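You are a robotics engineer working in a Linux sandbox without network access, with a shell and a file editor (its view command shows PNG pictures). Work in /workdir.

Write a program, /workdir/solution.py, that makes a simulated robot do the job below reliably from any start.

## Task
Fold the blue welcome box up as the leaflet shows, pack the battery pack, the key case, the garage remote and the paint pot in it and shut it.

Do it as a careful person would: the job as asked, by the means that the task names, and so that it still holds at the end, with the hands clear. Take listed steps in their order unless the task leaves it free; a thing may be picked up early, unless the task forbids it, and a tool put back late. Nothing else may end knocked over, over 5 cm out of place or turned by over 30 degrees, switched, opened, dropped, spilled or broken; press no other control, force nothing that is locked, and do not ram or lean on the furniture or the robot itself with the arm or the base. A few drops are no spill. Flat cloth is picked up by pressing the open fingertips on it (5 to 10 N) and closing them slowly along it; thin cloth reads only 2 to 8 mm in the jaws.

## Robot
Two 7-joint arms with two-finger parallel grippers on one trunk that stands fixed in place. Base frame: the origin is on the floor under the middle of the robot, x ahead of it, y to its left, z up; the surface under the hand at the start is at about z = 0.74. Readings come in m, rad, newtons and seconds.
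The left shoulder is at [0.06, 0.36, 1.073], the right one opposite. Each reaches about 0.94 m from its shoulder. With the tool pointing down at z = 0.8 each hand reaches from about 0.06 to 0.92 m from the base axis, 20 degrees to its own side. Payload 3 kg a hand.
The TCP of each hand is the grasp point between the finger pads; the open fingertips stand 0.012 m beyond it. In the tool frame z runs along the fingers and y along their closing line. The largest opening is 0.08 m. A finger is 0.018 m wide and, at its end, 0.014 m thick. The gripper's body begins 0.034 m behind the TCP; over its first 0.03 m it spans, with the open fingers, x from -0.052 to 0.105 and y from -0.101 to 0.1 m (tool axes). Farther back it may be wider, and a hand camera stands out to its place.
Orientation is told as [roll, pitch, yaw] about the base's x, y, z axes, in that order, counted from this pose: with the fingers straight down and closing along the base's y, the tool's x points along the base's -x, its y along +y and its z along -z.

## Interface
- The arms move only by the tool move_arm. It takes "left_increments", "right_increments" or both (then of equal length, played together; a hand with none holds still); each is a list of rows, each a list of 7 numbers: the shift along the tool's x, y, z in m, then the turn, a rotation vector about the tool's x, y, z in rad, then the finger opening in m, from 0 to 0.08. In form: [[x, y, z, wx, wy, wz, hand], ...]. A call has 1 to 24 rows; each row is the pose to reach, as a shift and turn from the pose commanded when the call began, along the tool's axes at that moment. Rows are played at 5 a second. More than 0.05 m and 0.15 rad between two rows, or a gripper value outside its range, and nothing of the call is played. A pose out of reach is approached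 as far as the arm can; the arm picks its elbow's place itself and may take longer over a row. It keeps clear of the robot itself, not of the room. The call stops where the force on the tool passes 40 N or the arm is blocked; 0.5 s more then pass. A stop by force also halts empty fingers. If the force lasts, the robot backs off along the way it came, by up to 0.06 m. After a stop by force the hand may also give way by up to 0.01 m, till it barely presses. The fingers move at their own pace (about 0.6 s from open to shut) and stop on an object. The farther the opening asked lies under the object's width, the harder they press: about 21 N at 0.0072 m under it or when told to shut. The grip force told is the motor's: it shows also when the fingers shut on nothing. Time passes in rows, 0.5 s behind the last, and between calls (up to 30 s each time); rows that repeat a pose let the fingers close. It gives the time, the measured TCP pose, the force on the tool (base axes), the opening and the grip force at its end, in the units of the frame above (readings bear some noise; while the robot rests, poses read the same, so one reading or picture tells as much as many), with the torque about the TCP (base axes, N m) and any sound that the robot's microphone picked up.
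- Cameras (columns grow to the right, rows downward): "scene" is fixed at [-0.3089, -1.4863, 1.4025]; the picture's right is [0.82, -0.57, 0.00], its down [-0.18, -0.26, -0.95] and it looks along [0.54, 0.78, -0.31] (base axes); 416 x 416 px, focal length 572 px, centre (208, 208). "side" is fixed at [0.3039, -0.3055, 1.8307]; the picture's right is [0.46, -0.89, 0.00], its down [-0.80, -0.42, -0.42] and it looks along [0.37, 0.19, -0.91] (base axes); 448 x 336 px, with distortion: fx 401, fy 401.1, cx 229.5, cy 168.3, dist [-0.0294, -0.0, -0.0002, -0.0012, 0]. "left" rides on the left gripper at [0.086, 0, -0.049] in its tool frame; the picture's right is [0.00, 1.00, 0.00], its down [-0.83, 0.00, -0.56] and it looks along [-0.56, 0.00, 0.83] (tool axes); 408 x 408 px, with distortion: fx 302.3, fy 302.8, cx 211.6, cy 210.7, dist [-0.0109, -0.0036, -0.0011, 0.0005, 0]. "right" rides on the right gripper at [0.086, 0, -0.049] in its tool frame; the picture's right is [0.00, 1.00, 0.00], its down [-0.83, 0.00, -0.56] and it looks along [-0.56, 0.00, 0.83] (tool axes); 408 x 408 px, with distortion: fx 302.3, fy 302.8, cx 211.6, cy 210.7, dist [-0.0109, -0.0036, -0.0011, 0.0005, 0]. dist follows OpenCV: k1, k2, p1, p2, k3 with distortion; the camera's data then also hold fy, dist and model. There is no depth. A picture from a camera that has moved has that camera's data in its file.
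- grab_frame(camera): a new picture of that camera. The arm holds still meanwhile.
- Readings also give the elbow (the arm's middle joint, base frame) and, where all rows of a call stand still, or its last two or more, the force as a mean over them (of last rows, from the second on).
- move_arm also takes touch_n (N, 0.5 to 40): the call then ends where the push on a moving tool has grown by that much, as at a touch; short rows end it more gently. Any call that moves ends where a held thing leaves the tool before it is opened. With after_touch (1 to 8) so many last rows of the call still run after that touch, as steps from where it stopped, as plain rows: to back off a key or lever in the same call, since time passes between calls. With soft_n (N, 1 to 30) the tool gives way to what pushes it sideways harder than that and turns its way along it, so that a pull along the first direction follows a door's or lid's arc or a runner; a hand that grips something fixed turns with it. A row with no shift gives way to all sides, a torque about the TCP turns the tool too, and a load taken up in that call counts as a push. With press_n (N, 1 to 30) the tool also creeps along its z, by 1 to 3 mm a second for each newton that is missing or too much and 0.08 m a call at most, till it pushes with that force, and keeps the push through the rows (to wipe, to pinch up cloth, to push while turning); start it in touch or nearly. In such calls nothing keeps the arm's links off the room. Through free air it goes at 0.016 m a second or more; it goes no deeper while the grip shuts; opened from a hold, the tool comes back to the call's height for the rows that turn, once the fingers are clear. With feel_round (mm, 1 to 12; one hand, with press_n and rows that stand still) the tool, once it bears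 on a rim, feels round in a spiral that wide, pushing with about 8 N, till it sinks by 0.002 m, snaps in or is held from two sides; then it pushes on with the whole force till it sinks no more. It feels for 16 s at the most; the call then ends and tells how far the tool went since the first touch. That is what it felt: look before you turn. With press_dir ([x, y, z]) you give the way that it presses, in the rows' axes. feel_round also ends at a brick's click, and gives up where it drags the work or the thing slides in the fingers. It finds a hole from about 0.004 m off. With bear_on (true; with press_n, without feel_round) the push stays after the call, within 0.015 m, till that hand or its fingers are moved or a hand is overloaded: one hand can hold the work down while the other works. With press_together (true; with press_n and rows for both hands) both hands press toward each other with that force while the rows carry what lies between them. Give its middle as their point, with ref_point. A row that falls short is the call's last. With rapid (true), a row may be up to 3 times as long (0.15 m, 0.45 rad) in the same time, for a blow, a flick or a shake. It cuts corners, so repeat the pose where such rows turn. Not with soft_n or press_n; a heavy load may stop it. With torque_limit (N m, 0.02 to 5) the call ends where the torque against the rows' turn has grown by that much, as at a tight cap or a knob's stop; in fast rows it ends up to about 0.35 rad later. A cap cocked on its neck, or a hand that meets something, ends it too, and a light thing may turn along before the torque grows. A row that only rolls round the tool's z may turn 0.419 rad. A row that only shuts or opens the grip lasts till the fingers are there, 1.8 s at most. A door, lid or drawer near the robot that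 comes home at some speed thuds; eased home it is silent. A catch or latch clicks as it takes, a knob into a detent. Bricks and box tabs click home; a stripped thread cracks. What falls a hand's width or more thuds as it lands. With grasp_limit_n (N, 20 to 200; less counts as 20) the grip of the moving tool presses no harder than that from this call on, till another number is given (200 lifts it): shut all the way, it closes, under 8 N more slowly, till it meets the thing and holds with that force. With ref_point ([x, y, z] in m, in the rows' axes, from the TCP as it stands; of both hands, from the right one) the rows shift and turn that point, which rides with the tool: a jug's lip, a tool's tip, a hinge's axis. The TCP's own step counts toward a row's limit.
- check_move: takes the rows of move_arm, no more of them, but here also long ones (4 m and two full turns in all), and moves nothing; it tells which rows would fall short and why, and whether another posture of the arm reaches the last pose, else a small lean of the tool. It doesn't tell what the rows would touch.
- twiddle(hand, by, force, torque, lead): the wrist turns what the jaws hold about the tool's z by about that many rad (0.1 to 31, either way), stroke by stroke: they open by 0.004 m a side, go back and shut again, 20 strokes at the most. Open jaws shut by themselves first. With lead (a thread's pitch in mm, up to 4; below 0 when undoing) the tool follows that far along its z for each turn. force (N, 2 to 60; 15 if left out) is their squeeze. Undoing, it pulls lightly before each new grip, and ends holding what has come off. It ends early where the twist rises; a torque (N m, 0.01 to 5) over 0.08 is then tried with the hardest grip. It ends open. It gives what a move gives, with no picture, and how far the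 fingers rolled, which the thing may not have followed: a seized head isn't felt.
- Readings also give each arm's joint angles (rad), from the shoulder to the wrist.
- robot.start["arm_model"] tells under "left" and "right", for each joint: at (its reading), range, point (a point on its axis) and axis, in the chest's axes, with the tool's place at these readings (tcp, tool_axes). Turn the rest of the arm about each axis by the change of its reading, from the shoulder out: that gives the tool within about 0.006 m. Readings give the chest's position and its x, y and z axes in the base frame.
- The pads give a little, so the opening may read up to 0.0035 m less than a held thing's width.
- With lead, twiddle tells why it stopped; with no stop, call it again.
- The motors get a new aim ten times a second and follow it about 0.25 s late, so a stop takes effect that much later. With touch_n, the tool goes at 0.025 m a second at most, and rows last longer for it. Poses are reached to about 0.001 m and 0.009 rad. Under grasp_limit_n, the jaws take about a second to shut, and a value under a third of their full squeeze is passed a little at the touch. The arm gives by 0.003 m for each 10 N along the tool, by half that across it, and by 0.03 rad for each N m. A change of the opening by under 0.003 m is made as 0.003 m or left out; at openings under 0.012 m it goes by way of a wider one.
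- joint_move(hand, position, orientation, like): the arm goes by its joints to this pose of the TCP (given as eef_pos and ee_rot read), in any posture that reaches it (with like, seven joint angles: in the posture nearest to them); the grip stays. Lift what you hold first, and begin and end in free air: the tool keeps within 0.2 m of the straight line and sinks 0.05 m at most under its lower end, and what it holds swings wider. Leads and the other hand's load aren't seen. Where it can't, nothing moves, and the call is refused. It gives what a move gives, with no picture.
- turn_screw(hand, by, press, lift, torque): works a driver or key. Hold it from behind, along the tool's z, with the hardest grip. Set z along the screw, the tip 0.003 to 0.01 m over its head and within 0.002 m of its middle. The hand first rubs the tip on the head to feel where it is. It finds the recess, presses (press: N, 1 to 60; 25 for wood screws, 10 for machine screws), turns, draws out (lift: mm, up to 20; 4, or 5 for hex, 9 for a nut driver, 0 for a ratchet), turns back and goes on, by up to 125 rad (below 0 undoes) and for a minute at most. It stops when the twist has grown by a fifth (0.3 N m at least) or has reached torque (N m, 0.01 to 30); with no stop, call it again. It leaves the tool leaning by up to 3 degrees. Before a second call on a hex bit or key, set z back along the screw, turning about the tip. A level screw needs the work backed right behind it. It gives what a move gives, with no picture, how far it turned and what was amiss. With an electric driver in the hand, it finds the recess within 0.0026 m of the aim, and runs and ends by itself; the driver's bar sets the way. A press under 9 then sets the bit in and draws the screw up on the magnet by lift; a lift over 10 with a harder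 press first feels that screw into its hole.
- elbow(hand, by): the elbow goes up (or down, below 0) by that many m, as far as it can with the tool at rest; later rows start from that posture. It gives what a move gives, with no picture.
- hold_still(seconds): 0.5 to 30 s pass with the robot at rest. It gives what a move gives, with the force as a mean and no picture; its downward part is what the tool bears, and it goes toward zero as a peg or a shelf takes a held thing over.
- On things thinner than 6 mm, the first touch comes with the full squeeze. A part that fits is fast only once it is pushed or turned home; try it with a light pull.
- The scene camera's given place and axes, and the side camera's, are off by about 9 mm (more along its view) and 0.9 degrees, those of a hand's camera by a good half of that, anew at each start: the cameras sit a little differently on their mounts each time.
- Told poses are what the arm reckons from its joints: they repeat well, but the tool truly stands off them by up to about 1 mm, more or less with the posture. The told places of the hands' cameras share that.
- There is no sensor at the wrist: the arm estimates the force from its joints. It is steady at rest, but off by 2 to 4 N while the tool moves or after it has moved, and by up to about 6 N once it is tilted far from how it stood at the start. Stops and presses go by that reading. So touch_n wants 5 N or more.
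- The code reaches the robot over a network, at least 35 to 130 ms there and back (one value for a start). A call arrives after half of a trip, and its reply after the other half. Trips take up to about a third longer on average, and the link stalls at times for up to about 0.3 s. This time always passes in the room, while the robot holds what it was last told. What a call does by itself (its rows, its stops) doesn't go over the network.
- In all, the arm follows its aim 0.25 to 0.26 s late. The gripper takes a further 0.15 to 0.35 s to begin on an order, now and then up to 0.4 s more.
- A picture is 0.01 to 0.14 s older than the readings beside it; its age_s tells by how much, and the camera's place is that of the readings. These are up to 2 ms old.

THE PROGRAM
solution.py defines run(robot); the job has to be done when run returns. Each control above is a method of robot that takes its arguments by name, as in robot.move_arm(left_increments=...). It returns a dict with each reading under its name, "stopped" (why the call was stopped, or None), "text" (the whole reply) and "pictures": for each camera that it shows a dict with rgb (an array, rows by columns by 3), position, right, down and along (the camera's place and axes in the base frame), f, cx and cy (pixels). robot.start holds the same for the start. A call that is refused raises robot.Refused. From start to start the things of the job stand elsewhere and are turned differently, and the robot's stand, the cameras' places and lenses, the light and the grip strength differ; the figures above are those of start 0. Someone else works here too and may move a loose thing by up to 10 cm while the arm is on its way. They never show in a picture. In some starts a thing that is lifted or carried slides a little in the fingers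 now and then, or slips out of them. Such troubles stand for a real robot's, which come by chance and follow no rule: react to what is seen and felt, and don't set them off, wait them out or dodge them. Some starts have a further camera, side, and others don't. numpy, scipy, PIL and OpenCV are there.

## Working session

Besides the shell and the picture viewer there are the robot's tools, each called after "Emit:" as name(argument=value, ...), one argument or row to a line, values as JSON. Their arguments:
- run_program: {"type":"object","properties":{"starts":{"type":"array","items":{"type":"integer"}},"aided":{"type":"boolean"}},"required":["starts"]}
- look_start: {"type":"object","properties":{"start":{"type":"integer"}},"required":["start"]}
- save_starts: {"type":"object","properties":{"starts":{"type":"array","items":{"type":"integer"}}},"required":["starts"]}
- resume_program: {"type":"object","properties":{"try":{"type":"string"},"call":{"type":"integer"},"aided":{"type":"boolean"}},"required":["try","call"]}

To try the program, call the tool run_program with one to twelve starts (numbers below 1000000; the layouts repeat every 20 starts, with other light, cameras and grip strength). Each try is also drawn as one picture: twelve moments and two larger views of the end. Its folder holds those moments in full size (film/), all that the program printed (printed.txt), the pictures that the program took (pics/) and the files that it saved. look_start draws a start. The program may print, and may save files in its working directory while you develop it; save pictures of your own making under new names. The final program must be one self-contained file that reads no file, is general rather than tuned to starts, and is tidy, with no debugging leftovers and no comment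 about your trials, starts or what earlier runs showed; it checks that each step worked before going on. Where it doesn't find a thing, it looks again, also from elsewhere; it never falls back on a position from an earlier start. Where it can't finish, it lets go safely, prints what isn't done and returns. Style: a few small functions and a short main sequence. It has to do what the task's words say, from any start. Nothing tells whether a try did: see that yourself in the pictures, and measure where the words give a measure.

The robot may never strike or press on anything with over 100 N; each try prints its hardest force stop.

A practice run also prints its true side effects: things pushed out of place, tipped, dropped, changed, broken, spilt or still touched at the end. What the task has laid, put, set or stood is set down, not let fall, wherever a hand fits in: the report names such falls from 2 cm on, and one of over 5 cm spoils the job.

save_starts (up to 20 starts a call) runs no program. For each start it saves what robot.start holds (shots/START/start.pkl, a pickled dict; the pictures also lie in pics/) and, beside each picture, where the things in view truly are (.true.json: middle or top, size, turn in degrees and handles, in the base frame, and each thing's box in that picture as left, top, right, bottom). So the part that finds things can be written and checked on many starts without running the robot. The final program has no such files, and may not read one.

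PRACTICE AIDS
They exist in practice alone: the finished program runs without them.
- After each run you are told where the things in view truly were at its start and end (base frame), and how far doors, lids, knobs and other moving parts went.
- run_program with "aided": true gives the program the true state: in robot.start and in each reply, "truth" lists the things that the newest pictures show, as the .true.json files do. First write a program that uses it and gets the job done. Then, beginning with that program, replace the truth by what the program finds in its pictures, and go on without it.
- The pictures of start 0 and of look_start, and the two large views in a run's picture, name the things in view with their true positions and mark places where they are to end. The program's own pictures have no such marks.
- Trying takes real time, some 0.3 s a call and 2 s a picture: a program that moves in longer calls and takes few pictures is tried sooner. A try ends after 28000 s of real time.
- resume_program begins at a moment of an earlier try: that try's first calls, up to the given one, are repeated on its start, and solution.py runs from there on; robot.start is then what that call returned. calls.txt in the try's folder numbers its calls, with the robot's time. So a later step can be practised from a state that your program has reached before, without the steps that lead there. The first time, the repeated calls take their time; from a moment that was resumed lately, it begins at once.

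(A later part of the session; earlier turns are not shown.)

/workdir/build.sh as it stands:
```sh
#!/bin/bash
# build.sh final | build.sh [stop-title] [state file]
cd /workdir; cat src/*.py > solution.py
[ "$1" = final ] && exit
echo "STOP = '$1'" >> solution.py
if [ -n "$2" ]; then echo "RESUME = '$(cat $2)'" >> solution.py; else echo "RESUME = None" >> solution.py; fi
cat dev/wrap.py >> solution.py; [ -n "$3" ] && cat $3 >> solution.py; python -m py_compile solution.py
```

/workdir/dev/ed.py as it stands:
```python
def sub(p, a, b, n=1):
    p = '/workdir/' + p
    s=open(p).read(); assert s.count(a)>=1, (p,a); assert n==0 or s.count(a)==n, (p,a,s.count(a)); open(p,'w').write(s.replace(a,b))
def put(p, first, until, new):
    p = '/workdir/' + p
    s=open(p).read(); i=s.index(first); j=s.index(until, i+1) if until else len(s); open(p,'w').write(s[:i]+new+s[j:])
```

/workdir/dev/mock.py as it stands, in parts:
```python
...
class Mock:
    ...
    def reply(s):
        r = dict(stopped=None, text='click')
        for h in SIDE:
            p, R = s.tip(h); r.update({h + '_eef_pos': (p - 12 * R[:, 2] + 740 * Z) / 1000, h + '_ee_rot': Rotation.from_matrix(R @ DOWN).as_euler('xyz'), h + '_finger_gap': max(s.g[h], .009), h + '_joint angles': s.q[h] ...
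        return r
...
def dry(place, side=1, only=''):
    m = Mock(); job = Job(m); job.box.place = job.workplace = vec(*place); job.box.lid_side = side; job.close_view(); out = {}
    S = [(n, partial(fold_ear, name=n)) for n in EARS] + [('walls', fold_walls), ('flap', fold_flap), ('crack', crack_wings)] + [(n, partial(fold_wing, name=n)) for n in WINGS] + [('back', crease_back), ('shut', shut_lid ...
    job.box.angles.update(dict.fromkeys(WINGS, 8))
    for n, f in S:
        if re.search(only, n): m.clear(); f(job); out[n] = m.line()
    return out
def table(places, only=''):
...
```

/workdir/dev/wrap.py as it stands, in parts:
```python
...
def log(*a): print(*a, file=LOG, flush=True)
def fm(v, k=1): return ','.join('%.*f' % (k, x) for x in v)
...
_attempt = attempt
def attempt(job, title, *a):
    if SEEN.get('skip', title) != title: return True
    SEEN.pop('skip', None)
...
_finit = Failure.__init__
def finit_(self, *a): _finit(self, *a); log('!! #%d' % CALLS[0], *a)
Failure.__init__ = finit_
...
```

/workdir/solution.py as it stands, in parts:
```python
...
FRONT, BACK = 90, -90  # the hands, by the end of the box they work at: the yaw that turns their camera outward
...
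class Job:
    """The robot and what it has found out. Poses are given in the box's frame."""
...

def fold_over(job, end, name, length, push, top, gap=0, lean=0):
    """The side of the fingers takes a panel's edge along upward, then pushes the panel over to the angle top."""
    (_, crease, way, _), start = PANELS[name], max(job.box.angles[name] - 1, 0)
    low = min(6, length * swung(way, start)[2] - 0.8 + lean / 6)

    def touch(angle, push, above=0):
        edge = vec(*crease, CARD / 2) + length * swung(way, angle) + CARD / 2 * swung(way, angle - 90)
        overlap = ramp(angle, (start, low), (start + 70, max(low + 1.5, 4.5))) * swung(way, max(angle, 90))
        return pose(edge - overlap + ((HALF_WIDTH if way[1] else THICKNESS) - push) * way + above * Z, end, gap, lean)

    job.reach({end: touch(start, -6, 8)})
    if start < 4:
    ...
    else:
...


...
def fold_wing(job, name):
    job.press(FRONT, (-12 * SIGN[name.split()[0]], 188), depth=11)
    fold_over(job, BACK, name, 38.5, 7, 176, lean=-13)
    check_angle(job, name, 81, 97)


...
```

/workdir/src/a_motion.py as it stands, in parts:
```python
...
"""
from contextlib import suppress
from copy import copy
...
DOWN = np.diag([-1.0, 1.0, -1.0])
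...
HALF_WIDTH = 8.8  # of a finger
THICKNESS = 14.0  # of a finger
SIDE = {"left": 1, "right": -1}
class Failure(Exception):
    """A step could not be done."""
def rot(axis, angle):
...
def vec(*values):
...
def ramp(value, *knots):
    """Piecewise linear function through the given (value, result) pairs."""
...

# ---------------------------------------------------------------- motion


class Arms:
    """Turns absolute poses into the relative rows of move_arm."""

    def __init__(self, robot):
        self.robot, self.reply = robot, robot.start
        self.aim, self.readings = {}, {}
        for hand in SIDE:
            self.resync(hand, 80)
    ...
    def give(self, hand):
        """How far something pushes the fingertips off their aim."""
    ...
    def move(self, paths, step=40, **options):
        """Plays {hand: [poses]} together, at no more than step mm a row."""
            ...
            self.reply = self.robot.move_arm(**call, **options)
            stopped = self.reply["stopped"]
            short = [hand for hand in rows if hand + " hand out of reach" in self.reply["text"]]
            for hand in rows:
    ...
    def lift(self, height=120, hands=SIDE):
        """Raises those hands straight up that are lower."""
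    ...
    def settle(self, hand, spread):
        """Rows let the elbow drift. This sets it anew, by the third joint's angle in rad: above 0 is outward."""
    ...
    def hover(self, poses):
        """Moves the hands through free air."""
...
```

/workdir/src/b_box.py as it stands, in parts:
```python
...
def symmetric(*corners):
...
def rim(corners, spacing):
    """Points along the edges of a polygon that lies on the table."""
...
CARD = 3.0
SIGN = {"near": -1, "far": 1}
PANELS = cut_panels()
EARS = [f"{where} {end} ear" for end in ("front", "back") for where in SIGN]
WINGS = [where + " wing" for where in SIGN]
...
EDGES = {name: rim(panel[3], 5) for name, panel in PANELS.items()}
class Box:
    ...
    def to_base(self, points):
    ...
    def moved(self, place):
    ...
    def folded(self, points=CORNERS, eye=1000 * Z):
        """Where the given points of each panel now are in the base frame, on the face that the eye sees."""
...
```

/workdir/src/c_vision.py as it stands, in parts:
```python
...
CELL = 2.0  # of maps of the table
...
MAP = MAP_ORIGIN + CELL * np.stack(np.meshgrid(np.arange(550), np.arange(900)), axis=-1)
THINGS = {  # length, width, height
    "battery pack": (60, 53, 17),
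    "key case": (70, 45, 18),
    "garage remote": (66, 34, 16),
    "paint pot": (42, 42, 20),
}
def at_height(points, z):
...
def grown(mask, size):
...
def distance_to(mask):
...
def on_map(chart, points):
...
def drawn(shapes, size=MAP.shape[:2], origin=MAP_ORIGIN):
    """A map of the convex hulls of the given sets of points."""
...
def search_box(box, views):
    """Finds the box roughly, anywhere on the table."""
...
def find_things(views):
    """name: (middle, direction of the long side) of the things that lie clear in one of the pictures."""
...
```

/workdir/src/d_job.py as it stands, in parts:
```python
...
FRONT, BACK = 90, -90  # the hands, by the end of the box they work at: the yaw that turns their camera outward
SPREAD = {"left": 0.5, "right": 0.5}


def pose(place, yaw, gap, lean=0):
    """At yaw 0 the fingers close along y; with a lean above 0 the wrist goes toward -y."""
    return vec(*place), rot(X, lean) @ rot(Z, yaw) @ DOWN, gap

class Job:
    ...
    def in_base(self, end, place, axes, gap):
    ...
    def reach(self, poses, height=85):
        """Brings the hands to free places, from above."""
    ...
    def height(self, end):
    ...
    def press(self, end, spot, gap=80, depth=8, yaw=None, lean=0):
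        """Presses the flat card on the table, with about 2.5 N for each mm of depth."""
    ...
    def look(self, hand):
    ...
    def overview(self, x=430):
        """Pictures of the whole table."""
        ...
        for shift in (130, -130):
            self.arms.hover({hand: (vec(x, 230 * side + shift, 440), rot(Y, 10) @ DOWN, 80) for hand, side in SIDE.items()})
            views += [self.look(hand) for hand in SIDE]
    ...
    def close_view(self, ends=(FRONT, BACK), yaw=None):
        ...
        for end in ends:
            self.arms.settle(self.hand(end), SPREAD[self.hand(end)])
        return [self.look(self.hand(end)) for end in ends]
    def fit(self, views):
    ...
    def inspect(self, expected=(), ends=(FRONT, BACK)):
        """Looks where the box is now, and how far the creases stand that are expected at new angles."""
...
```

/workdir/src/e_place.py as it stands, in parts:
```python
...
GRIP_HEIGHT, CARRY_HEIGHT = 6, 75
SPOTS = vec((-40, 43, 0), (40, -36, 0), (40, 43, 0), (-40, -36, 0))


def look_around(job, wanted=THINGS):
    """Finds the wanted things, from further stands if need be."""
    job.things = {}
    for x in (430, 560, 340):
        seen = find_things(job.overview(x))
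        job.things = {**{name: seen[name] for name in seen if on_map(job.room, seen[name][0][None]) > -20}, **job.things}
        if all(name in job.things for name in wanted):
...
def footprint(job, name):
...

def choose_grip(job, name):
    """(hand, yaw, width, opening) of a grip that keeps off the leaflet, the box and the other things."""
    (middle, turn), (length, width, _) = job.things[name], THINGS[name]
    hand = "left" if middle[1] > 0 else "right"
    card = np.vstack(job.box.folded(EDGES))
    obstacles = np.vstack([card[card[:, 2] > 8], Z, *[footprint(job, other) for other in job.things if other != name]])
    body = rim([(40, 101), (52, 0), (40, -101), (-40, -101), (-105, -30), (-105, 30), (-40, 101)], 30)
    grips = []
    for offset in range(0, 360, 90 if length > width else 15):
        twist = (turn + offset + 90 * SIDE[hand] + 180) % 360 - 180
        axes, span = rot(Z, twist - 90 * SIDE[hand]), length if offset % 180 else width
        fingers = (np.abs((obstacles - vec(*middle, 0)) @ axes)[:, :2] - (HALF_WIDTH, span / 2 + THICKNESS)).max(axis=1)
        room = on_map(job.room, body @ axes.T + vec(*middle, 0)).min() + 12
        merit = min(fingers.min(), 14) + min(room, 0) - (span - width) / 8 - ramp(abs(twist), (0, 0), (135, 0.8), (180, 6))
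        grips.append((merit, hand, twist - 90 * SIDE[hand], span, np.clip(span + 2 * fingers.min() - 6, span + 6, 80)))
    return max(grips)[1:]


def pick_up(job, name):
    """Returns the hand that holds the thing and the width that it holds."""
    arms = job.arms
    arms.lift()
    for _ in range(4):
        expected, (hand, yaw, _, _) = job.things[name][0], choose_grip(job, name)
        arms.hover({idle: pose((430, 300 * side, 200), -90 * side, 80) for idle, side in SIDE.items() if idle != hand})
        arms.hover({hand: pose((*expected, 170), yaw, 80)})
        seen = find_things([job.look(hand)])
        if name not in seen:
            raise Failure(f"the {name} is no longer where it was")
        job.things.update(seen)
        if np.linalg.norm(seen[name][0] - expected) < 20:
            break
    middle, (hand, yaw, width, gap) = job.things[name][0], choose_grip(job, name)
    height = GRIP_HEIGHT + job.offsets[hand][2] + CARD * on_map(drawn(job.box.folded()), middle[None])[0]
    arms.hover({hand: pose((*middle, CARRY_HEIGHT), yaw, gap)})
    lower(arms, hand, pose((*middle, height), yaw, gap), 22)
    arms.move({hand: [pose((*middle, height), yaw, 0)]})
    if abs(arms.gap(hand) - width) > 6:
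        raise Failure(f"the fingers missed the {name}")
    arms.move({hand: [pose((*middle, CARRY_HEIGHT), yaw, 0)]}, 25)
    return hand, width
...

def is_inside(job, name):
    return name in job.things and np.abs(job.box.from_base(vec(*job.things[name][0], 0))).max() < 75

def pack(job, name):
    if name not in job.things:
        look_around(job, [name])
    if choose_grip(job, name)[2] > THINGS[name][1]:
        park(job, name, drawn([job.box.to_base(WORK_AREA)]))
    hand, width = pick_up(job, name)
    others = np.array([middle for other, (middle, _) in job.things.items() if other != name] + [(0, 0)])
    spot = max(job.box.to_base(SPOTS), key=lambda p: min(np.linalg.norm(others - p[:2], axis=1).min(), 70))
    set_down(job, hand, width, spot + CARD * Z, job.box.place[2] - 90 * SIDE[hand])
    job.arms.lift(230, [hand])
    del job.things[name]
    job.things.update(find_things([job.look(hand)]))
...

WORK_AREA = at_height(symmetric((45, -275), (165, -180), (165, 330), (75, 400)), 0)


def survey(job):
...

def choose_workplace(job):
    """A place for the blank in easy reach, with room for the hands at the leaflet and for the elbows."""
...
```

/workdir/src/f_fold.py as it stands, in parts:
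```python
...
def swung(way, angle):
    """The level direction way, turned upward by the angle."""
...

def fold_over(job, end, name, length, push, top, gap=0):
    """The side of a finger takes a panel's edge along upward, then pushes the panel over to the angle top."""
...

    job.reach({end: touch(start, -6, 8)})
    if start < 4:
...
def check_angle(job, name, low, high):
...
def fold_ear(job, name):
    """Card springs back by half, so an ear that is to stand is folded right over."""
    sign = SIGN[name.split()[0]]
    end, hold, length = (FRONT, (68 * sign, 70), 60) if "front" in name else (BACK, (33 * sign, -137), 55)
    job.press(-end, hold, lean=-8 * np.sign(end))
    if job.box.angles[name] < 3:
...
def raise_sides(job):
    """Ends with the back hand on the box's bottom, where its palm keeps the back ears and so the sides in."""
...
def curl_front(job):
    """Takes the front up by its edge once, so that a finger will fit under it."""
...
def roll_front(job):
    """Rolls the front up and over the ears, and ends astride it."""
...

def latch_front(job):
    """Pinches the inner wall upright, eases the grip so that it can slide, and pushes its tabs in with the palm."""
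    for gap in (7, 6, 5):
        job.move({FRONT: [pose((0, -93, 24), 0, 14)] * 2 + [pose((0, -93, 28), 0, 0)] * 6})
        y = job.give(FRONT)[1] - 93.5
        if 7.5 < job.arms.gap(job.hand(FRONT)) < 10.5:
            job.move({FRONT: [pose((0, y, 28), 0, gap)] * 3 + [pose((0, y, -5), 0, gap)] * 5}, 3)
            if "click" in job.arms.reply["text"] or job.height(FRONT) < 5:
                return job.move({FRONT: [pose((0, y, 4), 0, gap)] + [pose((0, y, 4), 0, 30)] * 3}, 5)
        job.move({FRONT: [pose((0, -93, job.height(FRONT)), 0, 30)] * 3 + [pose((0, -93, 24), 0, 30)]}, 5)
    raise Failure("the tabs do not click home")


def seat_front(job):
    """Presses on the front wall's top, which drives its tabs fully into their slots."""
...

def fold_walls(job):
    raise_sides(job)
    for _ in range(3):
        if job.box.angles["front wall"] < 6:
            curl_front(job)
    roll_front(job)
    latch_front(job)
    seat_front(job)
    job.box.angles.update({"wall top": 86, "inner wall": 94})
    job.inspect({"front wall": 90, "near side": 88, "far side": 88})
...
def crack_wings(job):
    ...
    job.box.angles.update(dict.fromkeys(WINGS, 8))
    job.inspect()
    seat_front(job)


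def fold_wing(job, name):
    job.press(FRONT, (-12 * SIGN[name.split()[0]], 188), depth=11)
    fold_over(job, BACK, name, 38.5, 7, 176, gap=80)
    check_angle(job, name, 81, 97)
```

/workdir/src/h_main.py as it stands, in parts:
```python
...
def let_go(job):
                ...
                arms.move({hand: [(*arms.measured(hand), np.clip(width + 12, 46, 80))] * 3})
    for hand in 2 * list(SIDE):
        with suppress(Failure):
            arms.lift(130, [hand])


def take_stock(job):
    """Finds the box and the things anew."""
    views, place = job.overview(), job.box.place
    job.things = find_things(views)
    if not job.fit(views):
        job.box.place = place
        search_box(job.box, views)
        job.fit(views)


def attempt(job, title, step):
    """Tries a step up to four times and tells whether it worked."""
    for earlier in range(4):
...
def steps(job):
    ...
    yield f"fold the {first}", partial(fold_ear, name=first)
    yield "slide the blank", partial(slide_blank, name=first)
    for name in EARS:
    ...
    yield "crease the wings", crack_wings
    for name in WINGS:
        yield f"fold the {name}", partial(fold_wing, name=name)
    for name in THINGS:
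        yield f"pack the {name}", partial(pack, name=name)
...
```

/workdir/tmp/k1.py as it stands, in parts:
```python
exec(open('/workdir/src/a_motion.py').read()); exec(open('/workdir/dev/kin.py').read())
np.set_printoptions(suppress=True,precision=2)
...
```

```bash
cd /workdir && cat > dev/states.py <<'E'
import glob, pickle, zlib, base64, re
def states():
    out = {}
    for f in sorted(glob.glob('/workdir/runs/*/state0[01]*.txt')):
        S = pickle.loads(zlib.decompress(base64.b64decode(open(f).read())))
        if S['title'] == 'make room': out[int(re.search(r'start(\d+)', f).group(1)) % 20] = S
    return dict(sorted(out.items()))
def load(S):
    job = Job(Mock()); job.box.__dict__.update(S['box']); job.things = dict(S['job']['things'])
    job.support, job.room = [CELL * (distance_to(~m) - distance_to(m)) for m in S['maps']]; return job
E
cat > tmp/k3.py <<'E'
exec(open('/workdir/dev/mock.py').read()); exec(open('/workdir/dev/states.py').read())
for n,S in states().items():
    j=load(S); top=j.support>0; room=j.room>0
    def yl(x): r=MAP[top[:,x//2],x//2,1]; return (int(r.min()),int(r.max())) if len(r) else None
    def xe(m,y,f): r=MAP[(y+900)//2,m[(y+900)//2],0]; return int(f(r)) if len(r) else -1
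    print(n,j.box.place.round(),'y@400',yl(400),'@600',yl(600),'edge',[xe(top,y,min) for y in (-300,0,300)],'leaf',[xe(room,y,max) for y in (-300,-150,0,150,300)])
E
OMP_NUM_THREADS=1 python tmp/k3.py; cat dev/off.py | head -30; ls tmp/*.pkl runs/*/*.pkl 2>/dev/null | head -30
```

```text
0 [583. -33. -34.] y@400 (-702, 508) @600 (-708, 510) edge [388, 388, 390] leaf [1098, 840, 848, 1098, 1098]
1 [468. -69.   3.] y@400 (-660, 554) @600 (-664, 556) edge [282, 284, 288] leaf [1010, 694, 716, 734, 1010]
2 [ 536. -155.   19.] y@400 (-702, 510) @600 (-710, 512) edge [284, 286, 288] leaf [718, 720, 732, 1012, 1012]
3 [436.  20.  -0.] y@400 (-512, 674) @600 (-520, 708) edge [284, 286, 290] leaf [1012, 1012, 712, 692, 670]
6 [458. -93.  27.] y@400 (-612, 608) @600 (-620, 610) edge [258, 258, 260] leaf [960, 960, 666, 640, 794]
8 [510. -52.   5.] y@400 (-660, 558) @600 (-664, 560) edge [340, 338, 338] leaf [1062, 796, 784, 774, 1068]
10 [448. 132.  -4.] y@400 (-562, 656) @600 (-568, 658) edge [280, 282, 286] leaf [1010, 1010, 656, 662, 670]
import sys,glob,json,time; sys.path.insert(0,'dev')
exec(''.join(open(f).read() for f in sorted(glob.glob('src/*.py'))))
from layouts import things
np.set_printoptions(suppress=True,precision=2,linewidth=200)
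TP=np.load('dev/true_poses.npy')*[1000,1000,180/np.pi]
def load(path):
    p=json.load(open(path[:-4]+'.json')); p['rgb']=cv2.imread(path)[...,::-1].copy(); return p
def handpics(d): return [f for f in sorted(glob.glob(d+'/pics/*.png')) if ('left' in f or 'right' in f) and '/000_' not in f]
def hand_of(f): return 'left' if 'left' in f else 'right'
def overlay(v,box=None):
    im=v.picture['rgb'][...,::-1].copy(); m=im.copy(); m[v.card]=(255,0,0); m[v.table]=(0,160,0); m[v.yellow]=(0,255,255); m[v.red]=(0,0,255)
    if box is not None:
        some,miss=v.outline(box)
        for p,e in zip(v.project(np.vstack(box.folded(EDGES))[some]),miss): cv2.circle(im,tuple(int(round(c)) for c in p),1,(0,255,0) if e<1.5 else (0,0,255),-1)
    return im,m
```

```bash
cd /workdir && python - <<'E'
exec(open('dev/ed.py').read())
put('src/f_fold.py','def fold_over','    job.reach({end: touch(start, -6, 8)})','''def fold_over(job, end, name, length, push, top, gap=0, lean=0):
    """The side of the fingers takes a panel's edge along upward, then pushes the panel over to the angle top."""
    (_, crease, way, _), start = PANELS[name], max(job.box.angles[name] - 1, 0)
    low = min(6, length * swung(way, start)[2] - 0.8 + lean / 6)

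    def touch(angle, push, above=0):
        edge = vec(*crease, CARD / 2) + length * swung(way, angle) + CARD / 2 * swung(way, angle - 90)
        overlap = ramp(angle, (start, low), (start + 70, max(low + 1.5, 4.5))) * swung(way, max(angle, 90))
        return pose(edge - overlap + ((HALF_WIDTH if way[1] else THICKNESS) - push) * way + above * Z, end, gap, lean)

''')
sub('src/f_fold.py','38.5, 7, 176, gap=80)','38.5, 7, 176, lean=-13)')
E
cat > tmp/k2.py <<'E'
exec(open('/workdir/dev/mock.py').read())
def fold_wing(job, name):
    job.press(FRONT, (-12 * SIGN[name.split()[0]], 188), depth=11)
    fold_over(job, BACK, name, 38.5, 7, 176, lean=LEAN*('far' in name))
    check_angle(job, name, 81, 97)
for LEAN,s,r in ((0,0.6,0.4),(-13,0.6,0.4),(0,1.0,0.4),(-13,1.0,0.4),(0,1.3,0.4)):
    SPREAD.update(left=s,right=r); print(LEAN,s,r)
    table([(440,-200,0),(500,-200,0),(570,-200,0),(570,-200,15)],'far wing' if LEAN else 'wing')
E
time OMP_NUM_THREADS=1 python tmp/k2.py | awk '!/\(440/ || !c++'
```

```text
0 0.6 0.4
          (440, -200, 0)                  (500, -200, 0)                  (570, -200, 0)                  (570, -200, 15)                
neawin      22/44 w414  2.87  0.07 -0.9 |   22/44 w425  2.74  0.14 -0.7 |   22/44 w430  2.56  0.24 -0.6 |   22/44 w421  2.63  0.20 -0.7 |
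farwin      20/04 w435  2.78  0.37 -0.7 |   10/04 w432  2.59  0.43 -0.6 |    0/04 w431  2.36  0.53 -0.5 |   22/44 w437  2.35  0.43 -0.5 |
-13 0.6 0.4
farwin      22/44 w444  2.78  0.16 -0.7 |   22/44 w452  2.59  0.28 -0.6 |   22/44 w452  2.36  0.43 -0.5 |   22/44 w459  2.35  0.18 -0.5 |
0 1.0 0.4
neawin      22/44 w425  2.87  0.16 -1.1 |   22/44 w445  2.73  0.21 -0.9 |   22/44 w456  2.54  0.30 -0.8 |   22/44 w441  2.62  0.28 -0.9 |
farwin      22/44 w471  2.78  0.37 -0.8 |   22/44 w461  2.59  0.43 -0.7 |   13/04 w458  2.36  0.53 -0.7 |   22/44 w469  2.35  0.43 -0.7 |
-13 1.0 0.4
farwin      22/44 w483  2.78  0.20 -0.7 |   22/44 w490  2.59  0.33 -0.6 |   22/44 w483  2.36  0.48 -0.5 |   22/44 w497  2.35  0.23 -0.6 |
0 1.3 0.4
neawin      22/44 w444  2.86  0.18  1.2 |   22/44 w461  2.72  0.25 -1.0 |   22/44 w468  2.54  0.34 -0.9 |   22/44 w457  2.61  0.32 -1.0 |
farwin      22/44 w478  2.78  0.37 -0.9 |   22/44 w475  2.59  0.43 -0.8 |   17/04 w470  2.36  0.53 -0.7 |   22/44 w483  2.34  0.43 -0.8 |
real	0m4.335s
user	0m7.919s
sys	0m0.206s
```

```bash
cd /workdir && python - <<'E'
exec(open('dev/ed.py').read())
# motion
sub('src/a_motion.py','''        self.aim, self.readings = {}, {}
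''','''        self.aim, self.readings, self.clicks = {}, {}, 0
''')
sub('src/a_motion.py','''            stopped = self.reply["stopped"]
''','''            self.clicks += self.reply["text"].count("click")
            stopped = self.reply["stopped"]
''')
sub('src/a_motion.py','''# ---------------------------------------------------------------- motion

''','''# ---------------------------------------------------------------- motion


def from_shoulder(points):
    """How far places are from the nearer shoulder. An upright hand cannot come nearer than 300."""
    return np.hypot(points[..., 0] - 60, np.abs(points[..., 1]) - 360)

''')
# job
sub('src/d_job.py','SPREAD = {"left": 0.5, "right": 0.5}\n','')
sub('src/d_job.py','SPREAD[self.hand(end)]','0.6')
sub('src/d_job.py','''def pose(place, yaw, gap, lean=0):
    """At yaw 0 the fingers close along y; with a lean above 0 the wrist goes toward -y."""
    return vec(*place), rot(X, lean) @ rot(Z, yaw) @ DOWN, gap''','''def pose(place, yaw, gap, lean=0, tilt=0):
    """At yaw 0 the fingers close along y. The wrist leans toward -y, and tilts away from the camera's side."""
    return vec(*place), rot(X, lean) @ rot(Z, yaw) @ rot(Y, tilt) @ DOWN, gap''')
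sub('src/d_job.py','(vec(x, 230 * side + shift, 440), rot(Y, 10) @ DOWN, 80)','pose((x, 230 * side + shift, 440), 0, 80, tilt=10)')
# carrying
put('src/e_place.py','def choose_grip','def is_inside','''def choose_grip(job, name):
    """A grip that the arm can reach and that keeps off the leaflet, the box and the other things."""
    (middle, turn), (length, width, _) = job.things[name], THINGS[name]
    hand, middle = "left" if middle[1] > 0 else "right", vec(*middle, 0)
    card = np.vstack(job.box.folded(EDGES))
    obstacles = np.vstack([card[card[:, 2] > 8], Z, *[footprint(job, other) for other in job.things if other != name]])
    grips = []
    for offset, tilt in product(range(0, 360, 90 if length > width else 15), (0, 12, 24)):
        twist = (turn + offset + 90 * SIDE[hand] + 180) % 360 - 180
        yaw, span = twist - 90 * SIDE[hand], length if offset % 180 else width
        axes = rot(Z, yaw)
        play = (np.abs((obstacles - middle) @ axes)[:, :2] - (HALF_WIDTH, span / 2 + THICKNESS)).max(axis=1).min()
        room = on_map(job.room, HAND_OUTLINE @ axes.T + middle).min() + 12
        stretch = from_shoulder(middle + 219 * axes @ rot(Y, tilt) @ Z) - 310
        merit = min(play, 14) + min(room, 0) + min(stretch, 0) - (span - width) / 8 - tilt / 4
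        merit -= ramp(abs(twist), (0, 0), (135, 0.8), (180, 6))
        grips.append((merit, Grip(hand, yaw, tilt, span, np.clip(span + 2 * play - 6, span + 6, 80))))
    return max(grips)[1]


def look_closer(job, name):
    """Looks at a thing from right above it, and again if it has been moved meanwhile."""
    arms = job.arms
    arms.lift()
    for _ in range(4):
        expected, grip = job.things[name][0], choose_grip(job, name)
        arms.hover({hand: pose((430, 300 * side, 200), -90 * side, 80) for hand, side in SIDE.items() if hand != grip.hand})
        arms.hover({grip.hand: grip.at((*expected, 170), 80)})
        arms.settle(grip.hand, 0)
        seen = find_things([job.look(grip.hand)])
        if name not in seen:
            break
        job.things.update(seen)
        if np.linalg.norm(seen[name][0] - expected) < 20:
            return
    raise Failure(f"the {name} is no longer where it was")


def carry(job, name, spot, turn):
    """Picks a thing up and sets it down on the spot, its gripped width at the angle turn."""
    look_closer(job, name)
    arms, middle, grip = job.arms, job.things[name][0], choose_grip(job, name)
    hand, low = grip.hand, GRIP_HEIGHT + job.offsets[grip.hand][2]
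    place = vec(*middle, low + CARD * on_map(drawn(job.box.folded()), middle[None])[0])
    arms.hover({hand: grip.at((*middle, CARRY_HEIGHT), grip.opening)})
    arms.move({hand: [grip.at(place + 22 * Z, grip.opening)]}, 25)
    arms.move({hand: [grip.at(place, grip.opening)]}, 5, touch_n=12)
    arms.move({hand: [grip.at(place)]})
    if abs(arms.gap(hand) - grip.width) > 6:
        raise Failure(f"the fingers missed the {name}")
    arms.move({hand: [grip.at((*middle, CARRY_HEIGHT))]}, 25)
    grip, place = grip._replace(yaw=turn - 90 * SIDE[hand]), spot + low * Z
    arms.hover({hand: grip.at((*spot[:2], CARRY_HEIGHT))})
    arms.move({hand: [grip.at(place + 12 * Z)]}, 20)
    arms.move({hand: [grip.at(place)]}, 4)
    if abs(arms.gap(hand) - grip.width) > 6:
        raise Failure(f"the {name} has slipped out of the fingers")
    arms.move({hand: [grip.at(place, min(grip.width + 8, 80))]})
    arms.lift(85, [hand])
    job.things[name] = spot[:2], turn + 90 * (grip.width == THINGS[name][1])
    return hand


def park(job, name, zone):
    """Sets a thing down on the nearest free place outside the zone."""
    middle, others = job.things[name][0], drawn([footprint(job, other) for other in job.things if other != name])
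    margins = [job.support - 60, job.room - 110, CELL * distance_to(zone) - 60, CELL * distance_to(others) - 75,
               from_shoulder(MAP) - 380, 680 - from_shoulder(MAP), MAP[..., 1] * np.sign(middle[1])]
    cost = np.linalg.norm(MAP - middle, axis=-1) + (np.minimum(margins, 0) ** 2).sum(axis=0)
    carry(job, name, vec(*MAP.reshape(-1, 2)[cost.argmin()], 0), 0)


''')
put('src/e_place.py','def pack(','    del job.things[name]','''def pack(job, name):
    if name not in job.things:
        look_around(job, [name])
    grip = choose_grip(job, name)
    if grip.tilt or grip.width > THINGS[name][1]:
        park(job, name, drawn([job.box.to_base(WORK_AREA)]))
    others = np.array([middle for other, (middle, _) in job.things.items() if other != name] + [(0, 0)])
    spot = max(job.box.to_base(SPOTS), key=lambda p: min(np.linalg.norm(others - p[:2], axis=1).min(), 70))
    hand = carry(job, name, spot + CARD * Z, job.box.place[2])
    job.arms.lift(230, [hand])
''')
sub('src/e_place.py','''(-40, -36, 0))

''','''(-40, -36, 0))
HAND_OUTLINE = rim([(40, 101), (52, 0), (40, -101), (-40, -101), (-105, -30), (-105, 30), (-40, 101)], 30)


class Grip(namedtuple("Grip", "hand yaw tilt width opening")):
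    def at(self, place, gap=0):
        return pose(place, self.yaw, gap, tilt=self.tilt)

''')
sub('src/a_motion.py','from contextlib','from collections import namedtuple\nfrom contextlib')
sub('src/e_place.py','''(75, 400)), 0)
''','''(75, 400)), 0)
TRAY_AREA = at_height(symmetric((30, -135), (110, -110), (165, 330)), 0)
''')
put('src/e_place.py','def choose_workplace',None,'''def aside(box):
    """The box slid lengthwise until its lid lies before the robot, where both arms can work on it side by side."""
    return box.moved(vec(*box.to_base((-200 - box.place[1] * box.lid_side) * Y)[:2], box.place[2]))


def choose_workplace(job):
    """A place for the blank in easy reach, with room for the hands at the leaflet and for the elbows."""
    things = [footprint(job, name) for name in job.things]

    def cost(place):
        box = job.box.moved(place)
        hands = on_map(job.room, box.to_base(at_height([(210, -200), (215, -100), (228, 0), (235, 100), (235, 200), (205, 330)], 0)))
        elbows = on_map(job.room, box.to_base(vec((-100, 600, 0), (-100, -640, 0))))
        edges = on_map(job.support, box.to_base(vec((-140, -160, 0), (-140, 320, 0))))
        stretch = from_shoulder(box.to_base(vec((-116, -165, 0), (-132, 160, 0)))) - 340
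        lack = np.minimum(np.r_[hands.min(), elbows / 3, edges / 4, stretch / 4], 0)
        return lack @ lack + np.abs(place - (520, -50 * box.lid_side, 0)) @ (0.4, 0.2, 2)

    def in_the_way(place):
        box = job.box.moved(place)
        zone = grown(drawn([box.to_base(WORK_AREA), aside(box).to_base(TRAY_AREA)]), 9)
        return sum(on_map(zone, points).any() for points in things)

    places = sorted((vec(*place) for place in product(range(390, 600, 10), range(-140, 141, 20), range(-12, 13, 3))), key=cost)
    return min(places[:150], key=lambda place: cost(place) + 20 * in_the_way(place))


def make_room(job):
    """Chooses where to fold, and moves the things that lie there or on the way."""
    if len(job.things) < len(THINGS):
        look_around(job)
    job.workplace = choose_workplace(job)
    box, there = job.box, job.box.moved(job.workplace)
    swept = [panel for place in np.linspace(box.place, there.place, 12) for panel in box.moved(place).folded()]
    finger = vec(-124, 165 * PANELS[handle(job)][2][1], 0) + rim(symmetric((30, -20), (30, 20)), np.inf)
    zone = drawn([*swept, box.to_base(finger), there.to_base(WORK_AREA), aside(there).to_base(TRAY_AREA)])
    for name in THINGS:
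        if CELL * on_map(distance_to(zone), footprint(job, name)).min() < 8:
            park(job, name, zone)
    job.inspect()


def handle(job):
    """The ear by which the blank is slid: away from the leaflet, well on the table and within reach."""
    ears = job.box.to_base(vec((-116, -150, 0), (-132, 145, 0)))
    margins = np.min([on_map(job.support, ears), from_shoulder(ears) - 305, (40, 39)], axis=0)
    return ("near front ear", "near back ear")[margins.argmax()]


def slide(job, end, grip, goal):
    """Pinches upright card and slides the box to the goal by it."""
    box, path = job.box, []
    job.reach({-end: pose((0, 300 * np.sign(end), 200), -end, 80), end: pose(grip, 0, 46)})
    job.move({end: [pose(grip, 0, 0)]})
    for box.place in np.linspace(box.place, goal, 12):
        path.append(job.in_base(end, *pose(grip, 0, 0)))
    job.arms.move({job.hand(end): path}, 12)
    job.move({end: [pose(grip, 0, 40)]})
    job.inspect()
    if (np.abs(box.place - goal) > (8, 12, 2.5)).any():
        raise Failure("the box did not follow the hand")


def slide_blank(job, ear):
    slide(job, FRONT if "front" in ear else BACK, (-116, PANELS[ear][1][1], 25), job.workplace)
''')
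# folding
put('src/f_fold.py','def latch_front','def seat_front','''def latch_front(job):
    """Pinches the inner wall upright, eases the grip so that it can slide, and pushes its tabs in with the palm."""
    for gap in (7, 6, 5):
        job.move({FRONT: [pose((0, -93, 24), 0, 14)] * 2 + [pose((0, -93, 28), 0, 0)] * 8})
        y = job.give(FRONT)[1] - 93.5
        if 7.5 < job.arms.gap(job.hand(FRONT)) < 10.5:
            job.move({FRONT: [pose((0, y, 28), 0, gap)] * 3 + [pose((0, y, -5), 0, gap)] * 5}, 3)
        job.move({FRONT: [pose((0, -93, job.height(FRONT) - 1), 0, 30)] * 3 + [pose((0, -93, 24), 0, 30)]}, 5)
        if job.arms.clicks >= 2:
            return


''')
put('src/f_fold.py','def fold_walls','    seat_front(job)','''def fold_walls(job):
    if job.arms.clicks < 2:
        raise_sides(job)
        for _ in range(3):
            if job.box.angles["front wall"] < 6:
                curl_front(job)
        roll_front(job)
        latch_front(job)
''')
sub('src/f_fold.py','''    job.inspect()
    seat_front(job)


def fold_wing''','''    job.inspect()


def shift_box(job, away):
    there = job.box.moved(job.workplace)
    slide(job, FRONT, (0, -93, 25), (aside(there) if away else there).place)
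    seat_front(job)


def fold_wing''')
sub('src/f_fold.py','176, lean=-13)','176, lean=-9)')
sub('src/h_main.py','partial(slide_blank, name=first)','partial(slide_blank, ear=first)')
sub('src/h_main.py','''    for name in WINGS:
        yield f"fold the {name}", partial(fold_wing, name=name)
''','''    yield "slide the box aside", partial(shift_box, away=True)
    for name in WINGS:
        yield f"fold the {name}", partial(fold_wing, name=name)
    yield "slide the box back", partial(shift_box, away=False)
''')
put('src/h_main.py','def take_stock','def attempt','''def take_stock(job):
    """Finds the box, the angles of its creases and the things anew."""
    box, views, place = job.box, job.overview(), job.box.place
    job.things = find_things(views)
    if not job.fit(views):
        box.place = place
        search_box(box, views)
        job.fit(views)
    job.inspect({name: box.angles[name] for name in ("near side", "far side", "front wall", "lid", "flap", *EARS, *WINGS)})


''')
sub('src/h_main.py','''    for hand in 2 * list(SIDE):
        with suppress(Failure):
''','''    for hand in 2 * list(SIDE):
        with suppress(Failure, job.robot.Refused):
            job.robot.elbow(hand=hand, by=0.3)
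''')
sub('dev/mock.py',"+ [(n, partial(fold_wing, name=n)) for n in WINGS] +","+ [('aside', partial(shift_box, away=True))] + [(n, partial(fold_wing, name=n)) for n in WINGS] + [('return', partial(shift_box, away=False))] +")
sub('dev/wrap.py',"log('!! #%d' % CALLS[0], *a)","log('!! #%d' % CALLS[0], *a, *[fm(JOB[0].arms.reply[h + '_joint angles'], 2) for h in SIDE])")
E
cat > tmp/k3.py <<'E'
exec(open('/workdir/dev/mock.py').read()); exec(open('/workdir/dev/states.py').read())
import time; P=[]
for n,S in states().items():
    j=load(S); t=time.time(); w=choose_workplace(j); print(n,j.box.place.round(),w,handle(j),'%.1fs'%(time.time()-t),[tuple(choose_grip(j,k))[2:4] for k in j.things]); P.append((*map(int,w),j.box.lid_side))
table(P[:3]+P[4:5]+P[6:])
E
OMP_NUM_THREADS=1 python tmp/k3.py
```

```text
0 [583. -33. -34.] [530. -80.  -3.] near back ear 0.3s [(0, 42), (0, 53), (0, 45), (0, 34)]
1 [468. -69.   3.] [480. -40.   0.] near back ear 0.3s [(0, 42), (0, 53), (0, 45), (0, 34)]
2 [ 536. -155.   19.] [500. -60.   0.] near front ear 0.3s [(0, 53), (0, 42), (0, 34), (0, 45)]
3 [436.  20.  -0.] [470.  80.   9.] near front ear 0.3s [(0, 53), (0, 34), (0, 45), (0, 42)]
6 [458. -93.  27.] [440. -20.  12.] near front ear 0.3s [(0, 34), (0, 53), (0, 45), (0, 42)]
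8 [510. -52.   5.] [490. -60.  -3.] near front ear 0.3s [(0, 42), (0, 53), (0, 34), (0, 45)]
10 [448. 132.  -4.] [430.  20.  -3.] near back ear 0.3s [(0, 53), (0, 34), (0, 42), (0, 45)]
          (530, -80, -3, 1)               (480, -40, 0, 1)                (500, -60, 0, 1)                (440, -20, 12, 1)               (430, 20, -3, -1)              
neafroear   52/44 w457  2.82  0.10 -0.8 |   52/44 w434  2.90  0.07 -1.0 |   52/44 w443  2.87  0.08 -0.9 |   52/44 w423  2.92 -0.02 -1.0 |   52/44 w445  2.98 -0.02 -1.2 |
farfroear   52/44 w458  2.48  0.51 -0.5 |   52/44 w453  2.61  0.36 -0.6 |   52/44 w453  2.53  0.42 -0.6 |   52/44 w438  2.91  0.19 -0.5 |   52/44 w456  2.82  0.23 -0.5 |
neabacear  132/54 w458  2.59  0.12 -0.7 |  132/54 w433  2.81  0.05 -1.0 |  132/54 w442  2.71  0.09 -0.8 |  132/54 w415  2.93  0.08 -1.2 |   78/04 w430  2.96 -0.02 -1.3 |
farbacear  131/04 w462  2.48  0.26 -0.5 |  132/54 w472  2.61  0.18 -0.7 |  132/54 w463  2.53  0.21 -0.6 |  132/54 w482  2.91  0.22 -0.7 |  132/45 w448  2.81  0.11 -0.7 |
wal        266/04 w459  2.48  0.43 -0.6 |  248/04 w437  2.61  0.37 -0.5 |  257/04 w441  2.53  0.38 -0.5 |  241/04 w378  2.91  0.36 -0.5 |  293/00 w432  2.81  0.33 -0.6 |
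fla         25/44 w508  2.48  0.32 -0.7 |   25/44 w508  2.66  0.17 -0.6 |   25/44 w518  2.58  0.23 -0.6 |   18/04 w533 !3.01  0.02 -1.4 |   25/44 w420  2.88  0.09 -1.1 |
cra        192/05 w494  2.64 -0.01 -1.2 |  192/45 w493  2.87 -0.00 -1.5 |  192/45 w509  2.78  0.05 -1.4 |  192/45 w457 !3.08 -0.20 -1.7 |  192/54 w467 !3.05 -0.15 -1.67|
asi        265/04 w449  2.54  0.29 -0.5 |  250/04 w436  2.66  0.24 -0.5 |  262/04 w444  2.60  0.26 -0.5 |  268/04 w428  2.92  0.27 -0.5 |  253/04 w493  2.82  0.17 -0.5 |
neawin      22/44 w422  2.71 -0.00 -0.6 |   22/44 w426  2.84 -0.12 -0.7 |   22/44 w421  2.79 -0.08 -0.6 |   22/44 w407  2.90 -0.22 -0.7 |   22/44 w472  2.92 -0.22  0.7 |
farwin       8/04 w428  2.54  0.41 -0.6 |   22/44 w447  2.65  0.30 -0.7 |   15/04 w430  2.59  0.32 -0.7 |   22/44 w439  2.60  0.11 -0.8 |   22/44 w434  2.76  0.17 -0.8 |
ret        178/45 w456  2.54  0.29 -0.5 |  143/44 w440  2.66  0.25 -0.6 |  162/45 w445  2.60  0.27 -0.6 |  123/44 w439  2.92  0.27 -0.6 |  123/44 w509  2.82  0.21 -0.7 |
bac         66/54 w463  2.48  0.33 -0.6 |   66/54 w478  2.64  0.20 -0.6 |   66/54 w473  2.56  0.25 -0.6 |   66/54 w497  2.97  0.07 -1.0 |   66/45 w434  2.86  0.12 -0.8 |
shu         56/54 w544  2.54  0.15  0.8 |   56/54 w562  2.67  0.06  1.0 |   56/54 w543  2.60  0.13  0.9 |   56/54 w548 !3.03 -0.11  1.6 |   56/45 w650  2.88 -0.02  1.2 |
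```

```bash
cd /workdir && python - <<'E'
exec(open('dev/ed.py').read())
sub('src/e_place.py','vec((-116, -165, 0), (-132, 160, 0)))) - 340','vec((-116, -165, 0), (-101, 245, 0), (0, 385, 0)))) - 340')
sub('src/f_fold.py','''    job.press(FRONT, (-12 * SIGN[name.split()[0]], 188), depth=11)
    fold_over(job, BACK, name, 38.5, 7, 176, lean=-9)''','''    sign = SIGN[name.split()[0]]
    job.press(FRONT, (-12 * sign, 188), depth=11)
    fold_over(job, BACK, name, 38.5, 7, 176, lean=-8 - 5 * sign)''')
sub('dev/mock.py',"text='click'","text=''")
E
OMP_NUM_THREADS=1 python tmp/k3.py | cut -c1-175 | grep -v "^far..oe\|^farbac\|^asi\|^ret\|^bac"; ./build.sh
```

```text
0 [583. -33. -34.] [530. -80.  -3.] near back ear 0.3s [(0, 42), (0, 53), (0, 45), (0, 34)]
1 [468. -69.   3.] [480. -40.   0.] near back ear 0.3s [(0, 42), (0, 53), (0, 45), (0, 34)]
2 [ 536. -155.   19.] [500. -60.   0.] near front ear 0.3s [(0, 53), (0, 42), (0, 34), (0, 45)]
3 [436.  20.  -0.] [430.  60.  -6.] near front ear 0.3s [(0, 53), (0, 34), (0, 45), (0, 42)]
6 [458. -93.  27.] [440. -20.   9.] near front ear 0.3s [(0, 34), (0, 53), (0, 45), (0, 42)]
8 [510. -52.   5.] [490. -60.  -3.] near front ear 0.3s [(0, 42), (0, 53), (0, 34), (0, 45)]
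10 [448. 132.  -4.] [440.   0.   9.] near back ear 0.3s [(0, 53), (0, 34), (0, 42), (0, 45)]
          (530, -80, -3, 1)               (480, -40, 0, 1)                (500, -60, 0, 1)                (440, -20, 9, 1)                (440, 0, 9, -1)                
neafroear   52/44 w457  2.82  0.10 -0.8 |   52/44 w434  2.90  0.07 -1.0 |   52/44 w443  2.87  0.08 -0.9 |   52/44 w421  2.92 -0.02 -1.0 |   52/44 w423  2.96  0.03 -1.2 |
neabacear  132/54 w458  2.59  0.12 -0.7 |  132/54 w433  2.81  0.05 -1.0 |  132/54 w442  2.71  0.09 -0.8 |  132/54 w419  2.93  0.05 -1.3 |  118/04 w417  2.93 -0.08 -1.3 |
wal         28/45 w462  2.69  0.23 -0.7 |   28/45 w446  2.76  0.20 -0.7 |   28/45 w453  2.74  0.21 -0.7 |   28/45 w450  2.88  0.12 -0.7 |   28/54 w541  2.83  0.10 -0.9 |
fla         25/44 w514  2.48  0.33 -0.6 |   25/44 w522  2.65  0.19 -0.7 |   25/44 w508  2.59  0.22 -0.6 |   25/44 w522  2.96 -0.01 -1.1 |   25/44 w413  2.70  0.22 -0.7 |
cra        192/45 w500  2.64  0.00 -1.3 |  192/45 w511  2.87  0.01 -1.4 |  192/45 w497  2.78  0.02 -1.4 |  192/05 w461 !3.06 -0.17 -1.6 |  192/54 w475  2.93 -0.05 -1.37|
neawin      22/44 w427  2.68  0.11 -0.6 |   22/44 w427  2.81  0.04 -0.7 |   22/44 w431  2.76  0.07 -0.7 |   22/44 w408  2.87 -0.00 -0.9 |   22/44 w446  2.94 -0.05 -0.7 |
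farwin      22/44 w451  2.54  0.38 -0.6 |   22/44 w450  2.66  0.24 -0.6 |   22/44 w470  2.59  0.30 -0.6 |   22/44 w445  2.64  0.07 -0.7 |   22/44 w433  2.94  0.25 -0.8 |
shu         56/54 w531  2.54  0.15  0.8 |   56/54 w562  2.67  0.06  1.0 |   56/54 w552  2.60  0.12  0.9 |   56/54 w553  2.97 -0.07  1.4 |   56/45 w639  2.85 -0.33  0.9 |
```

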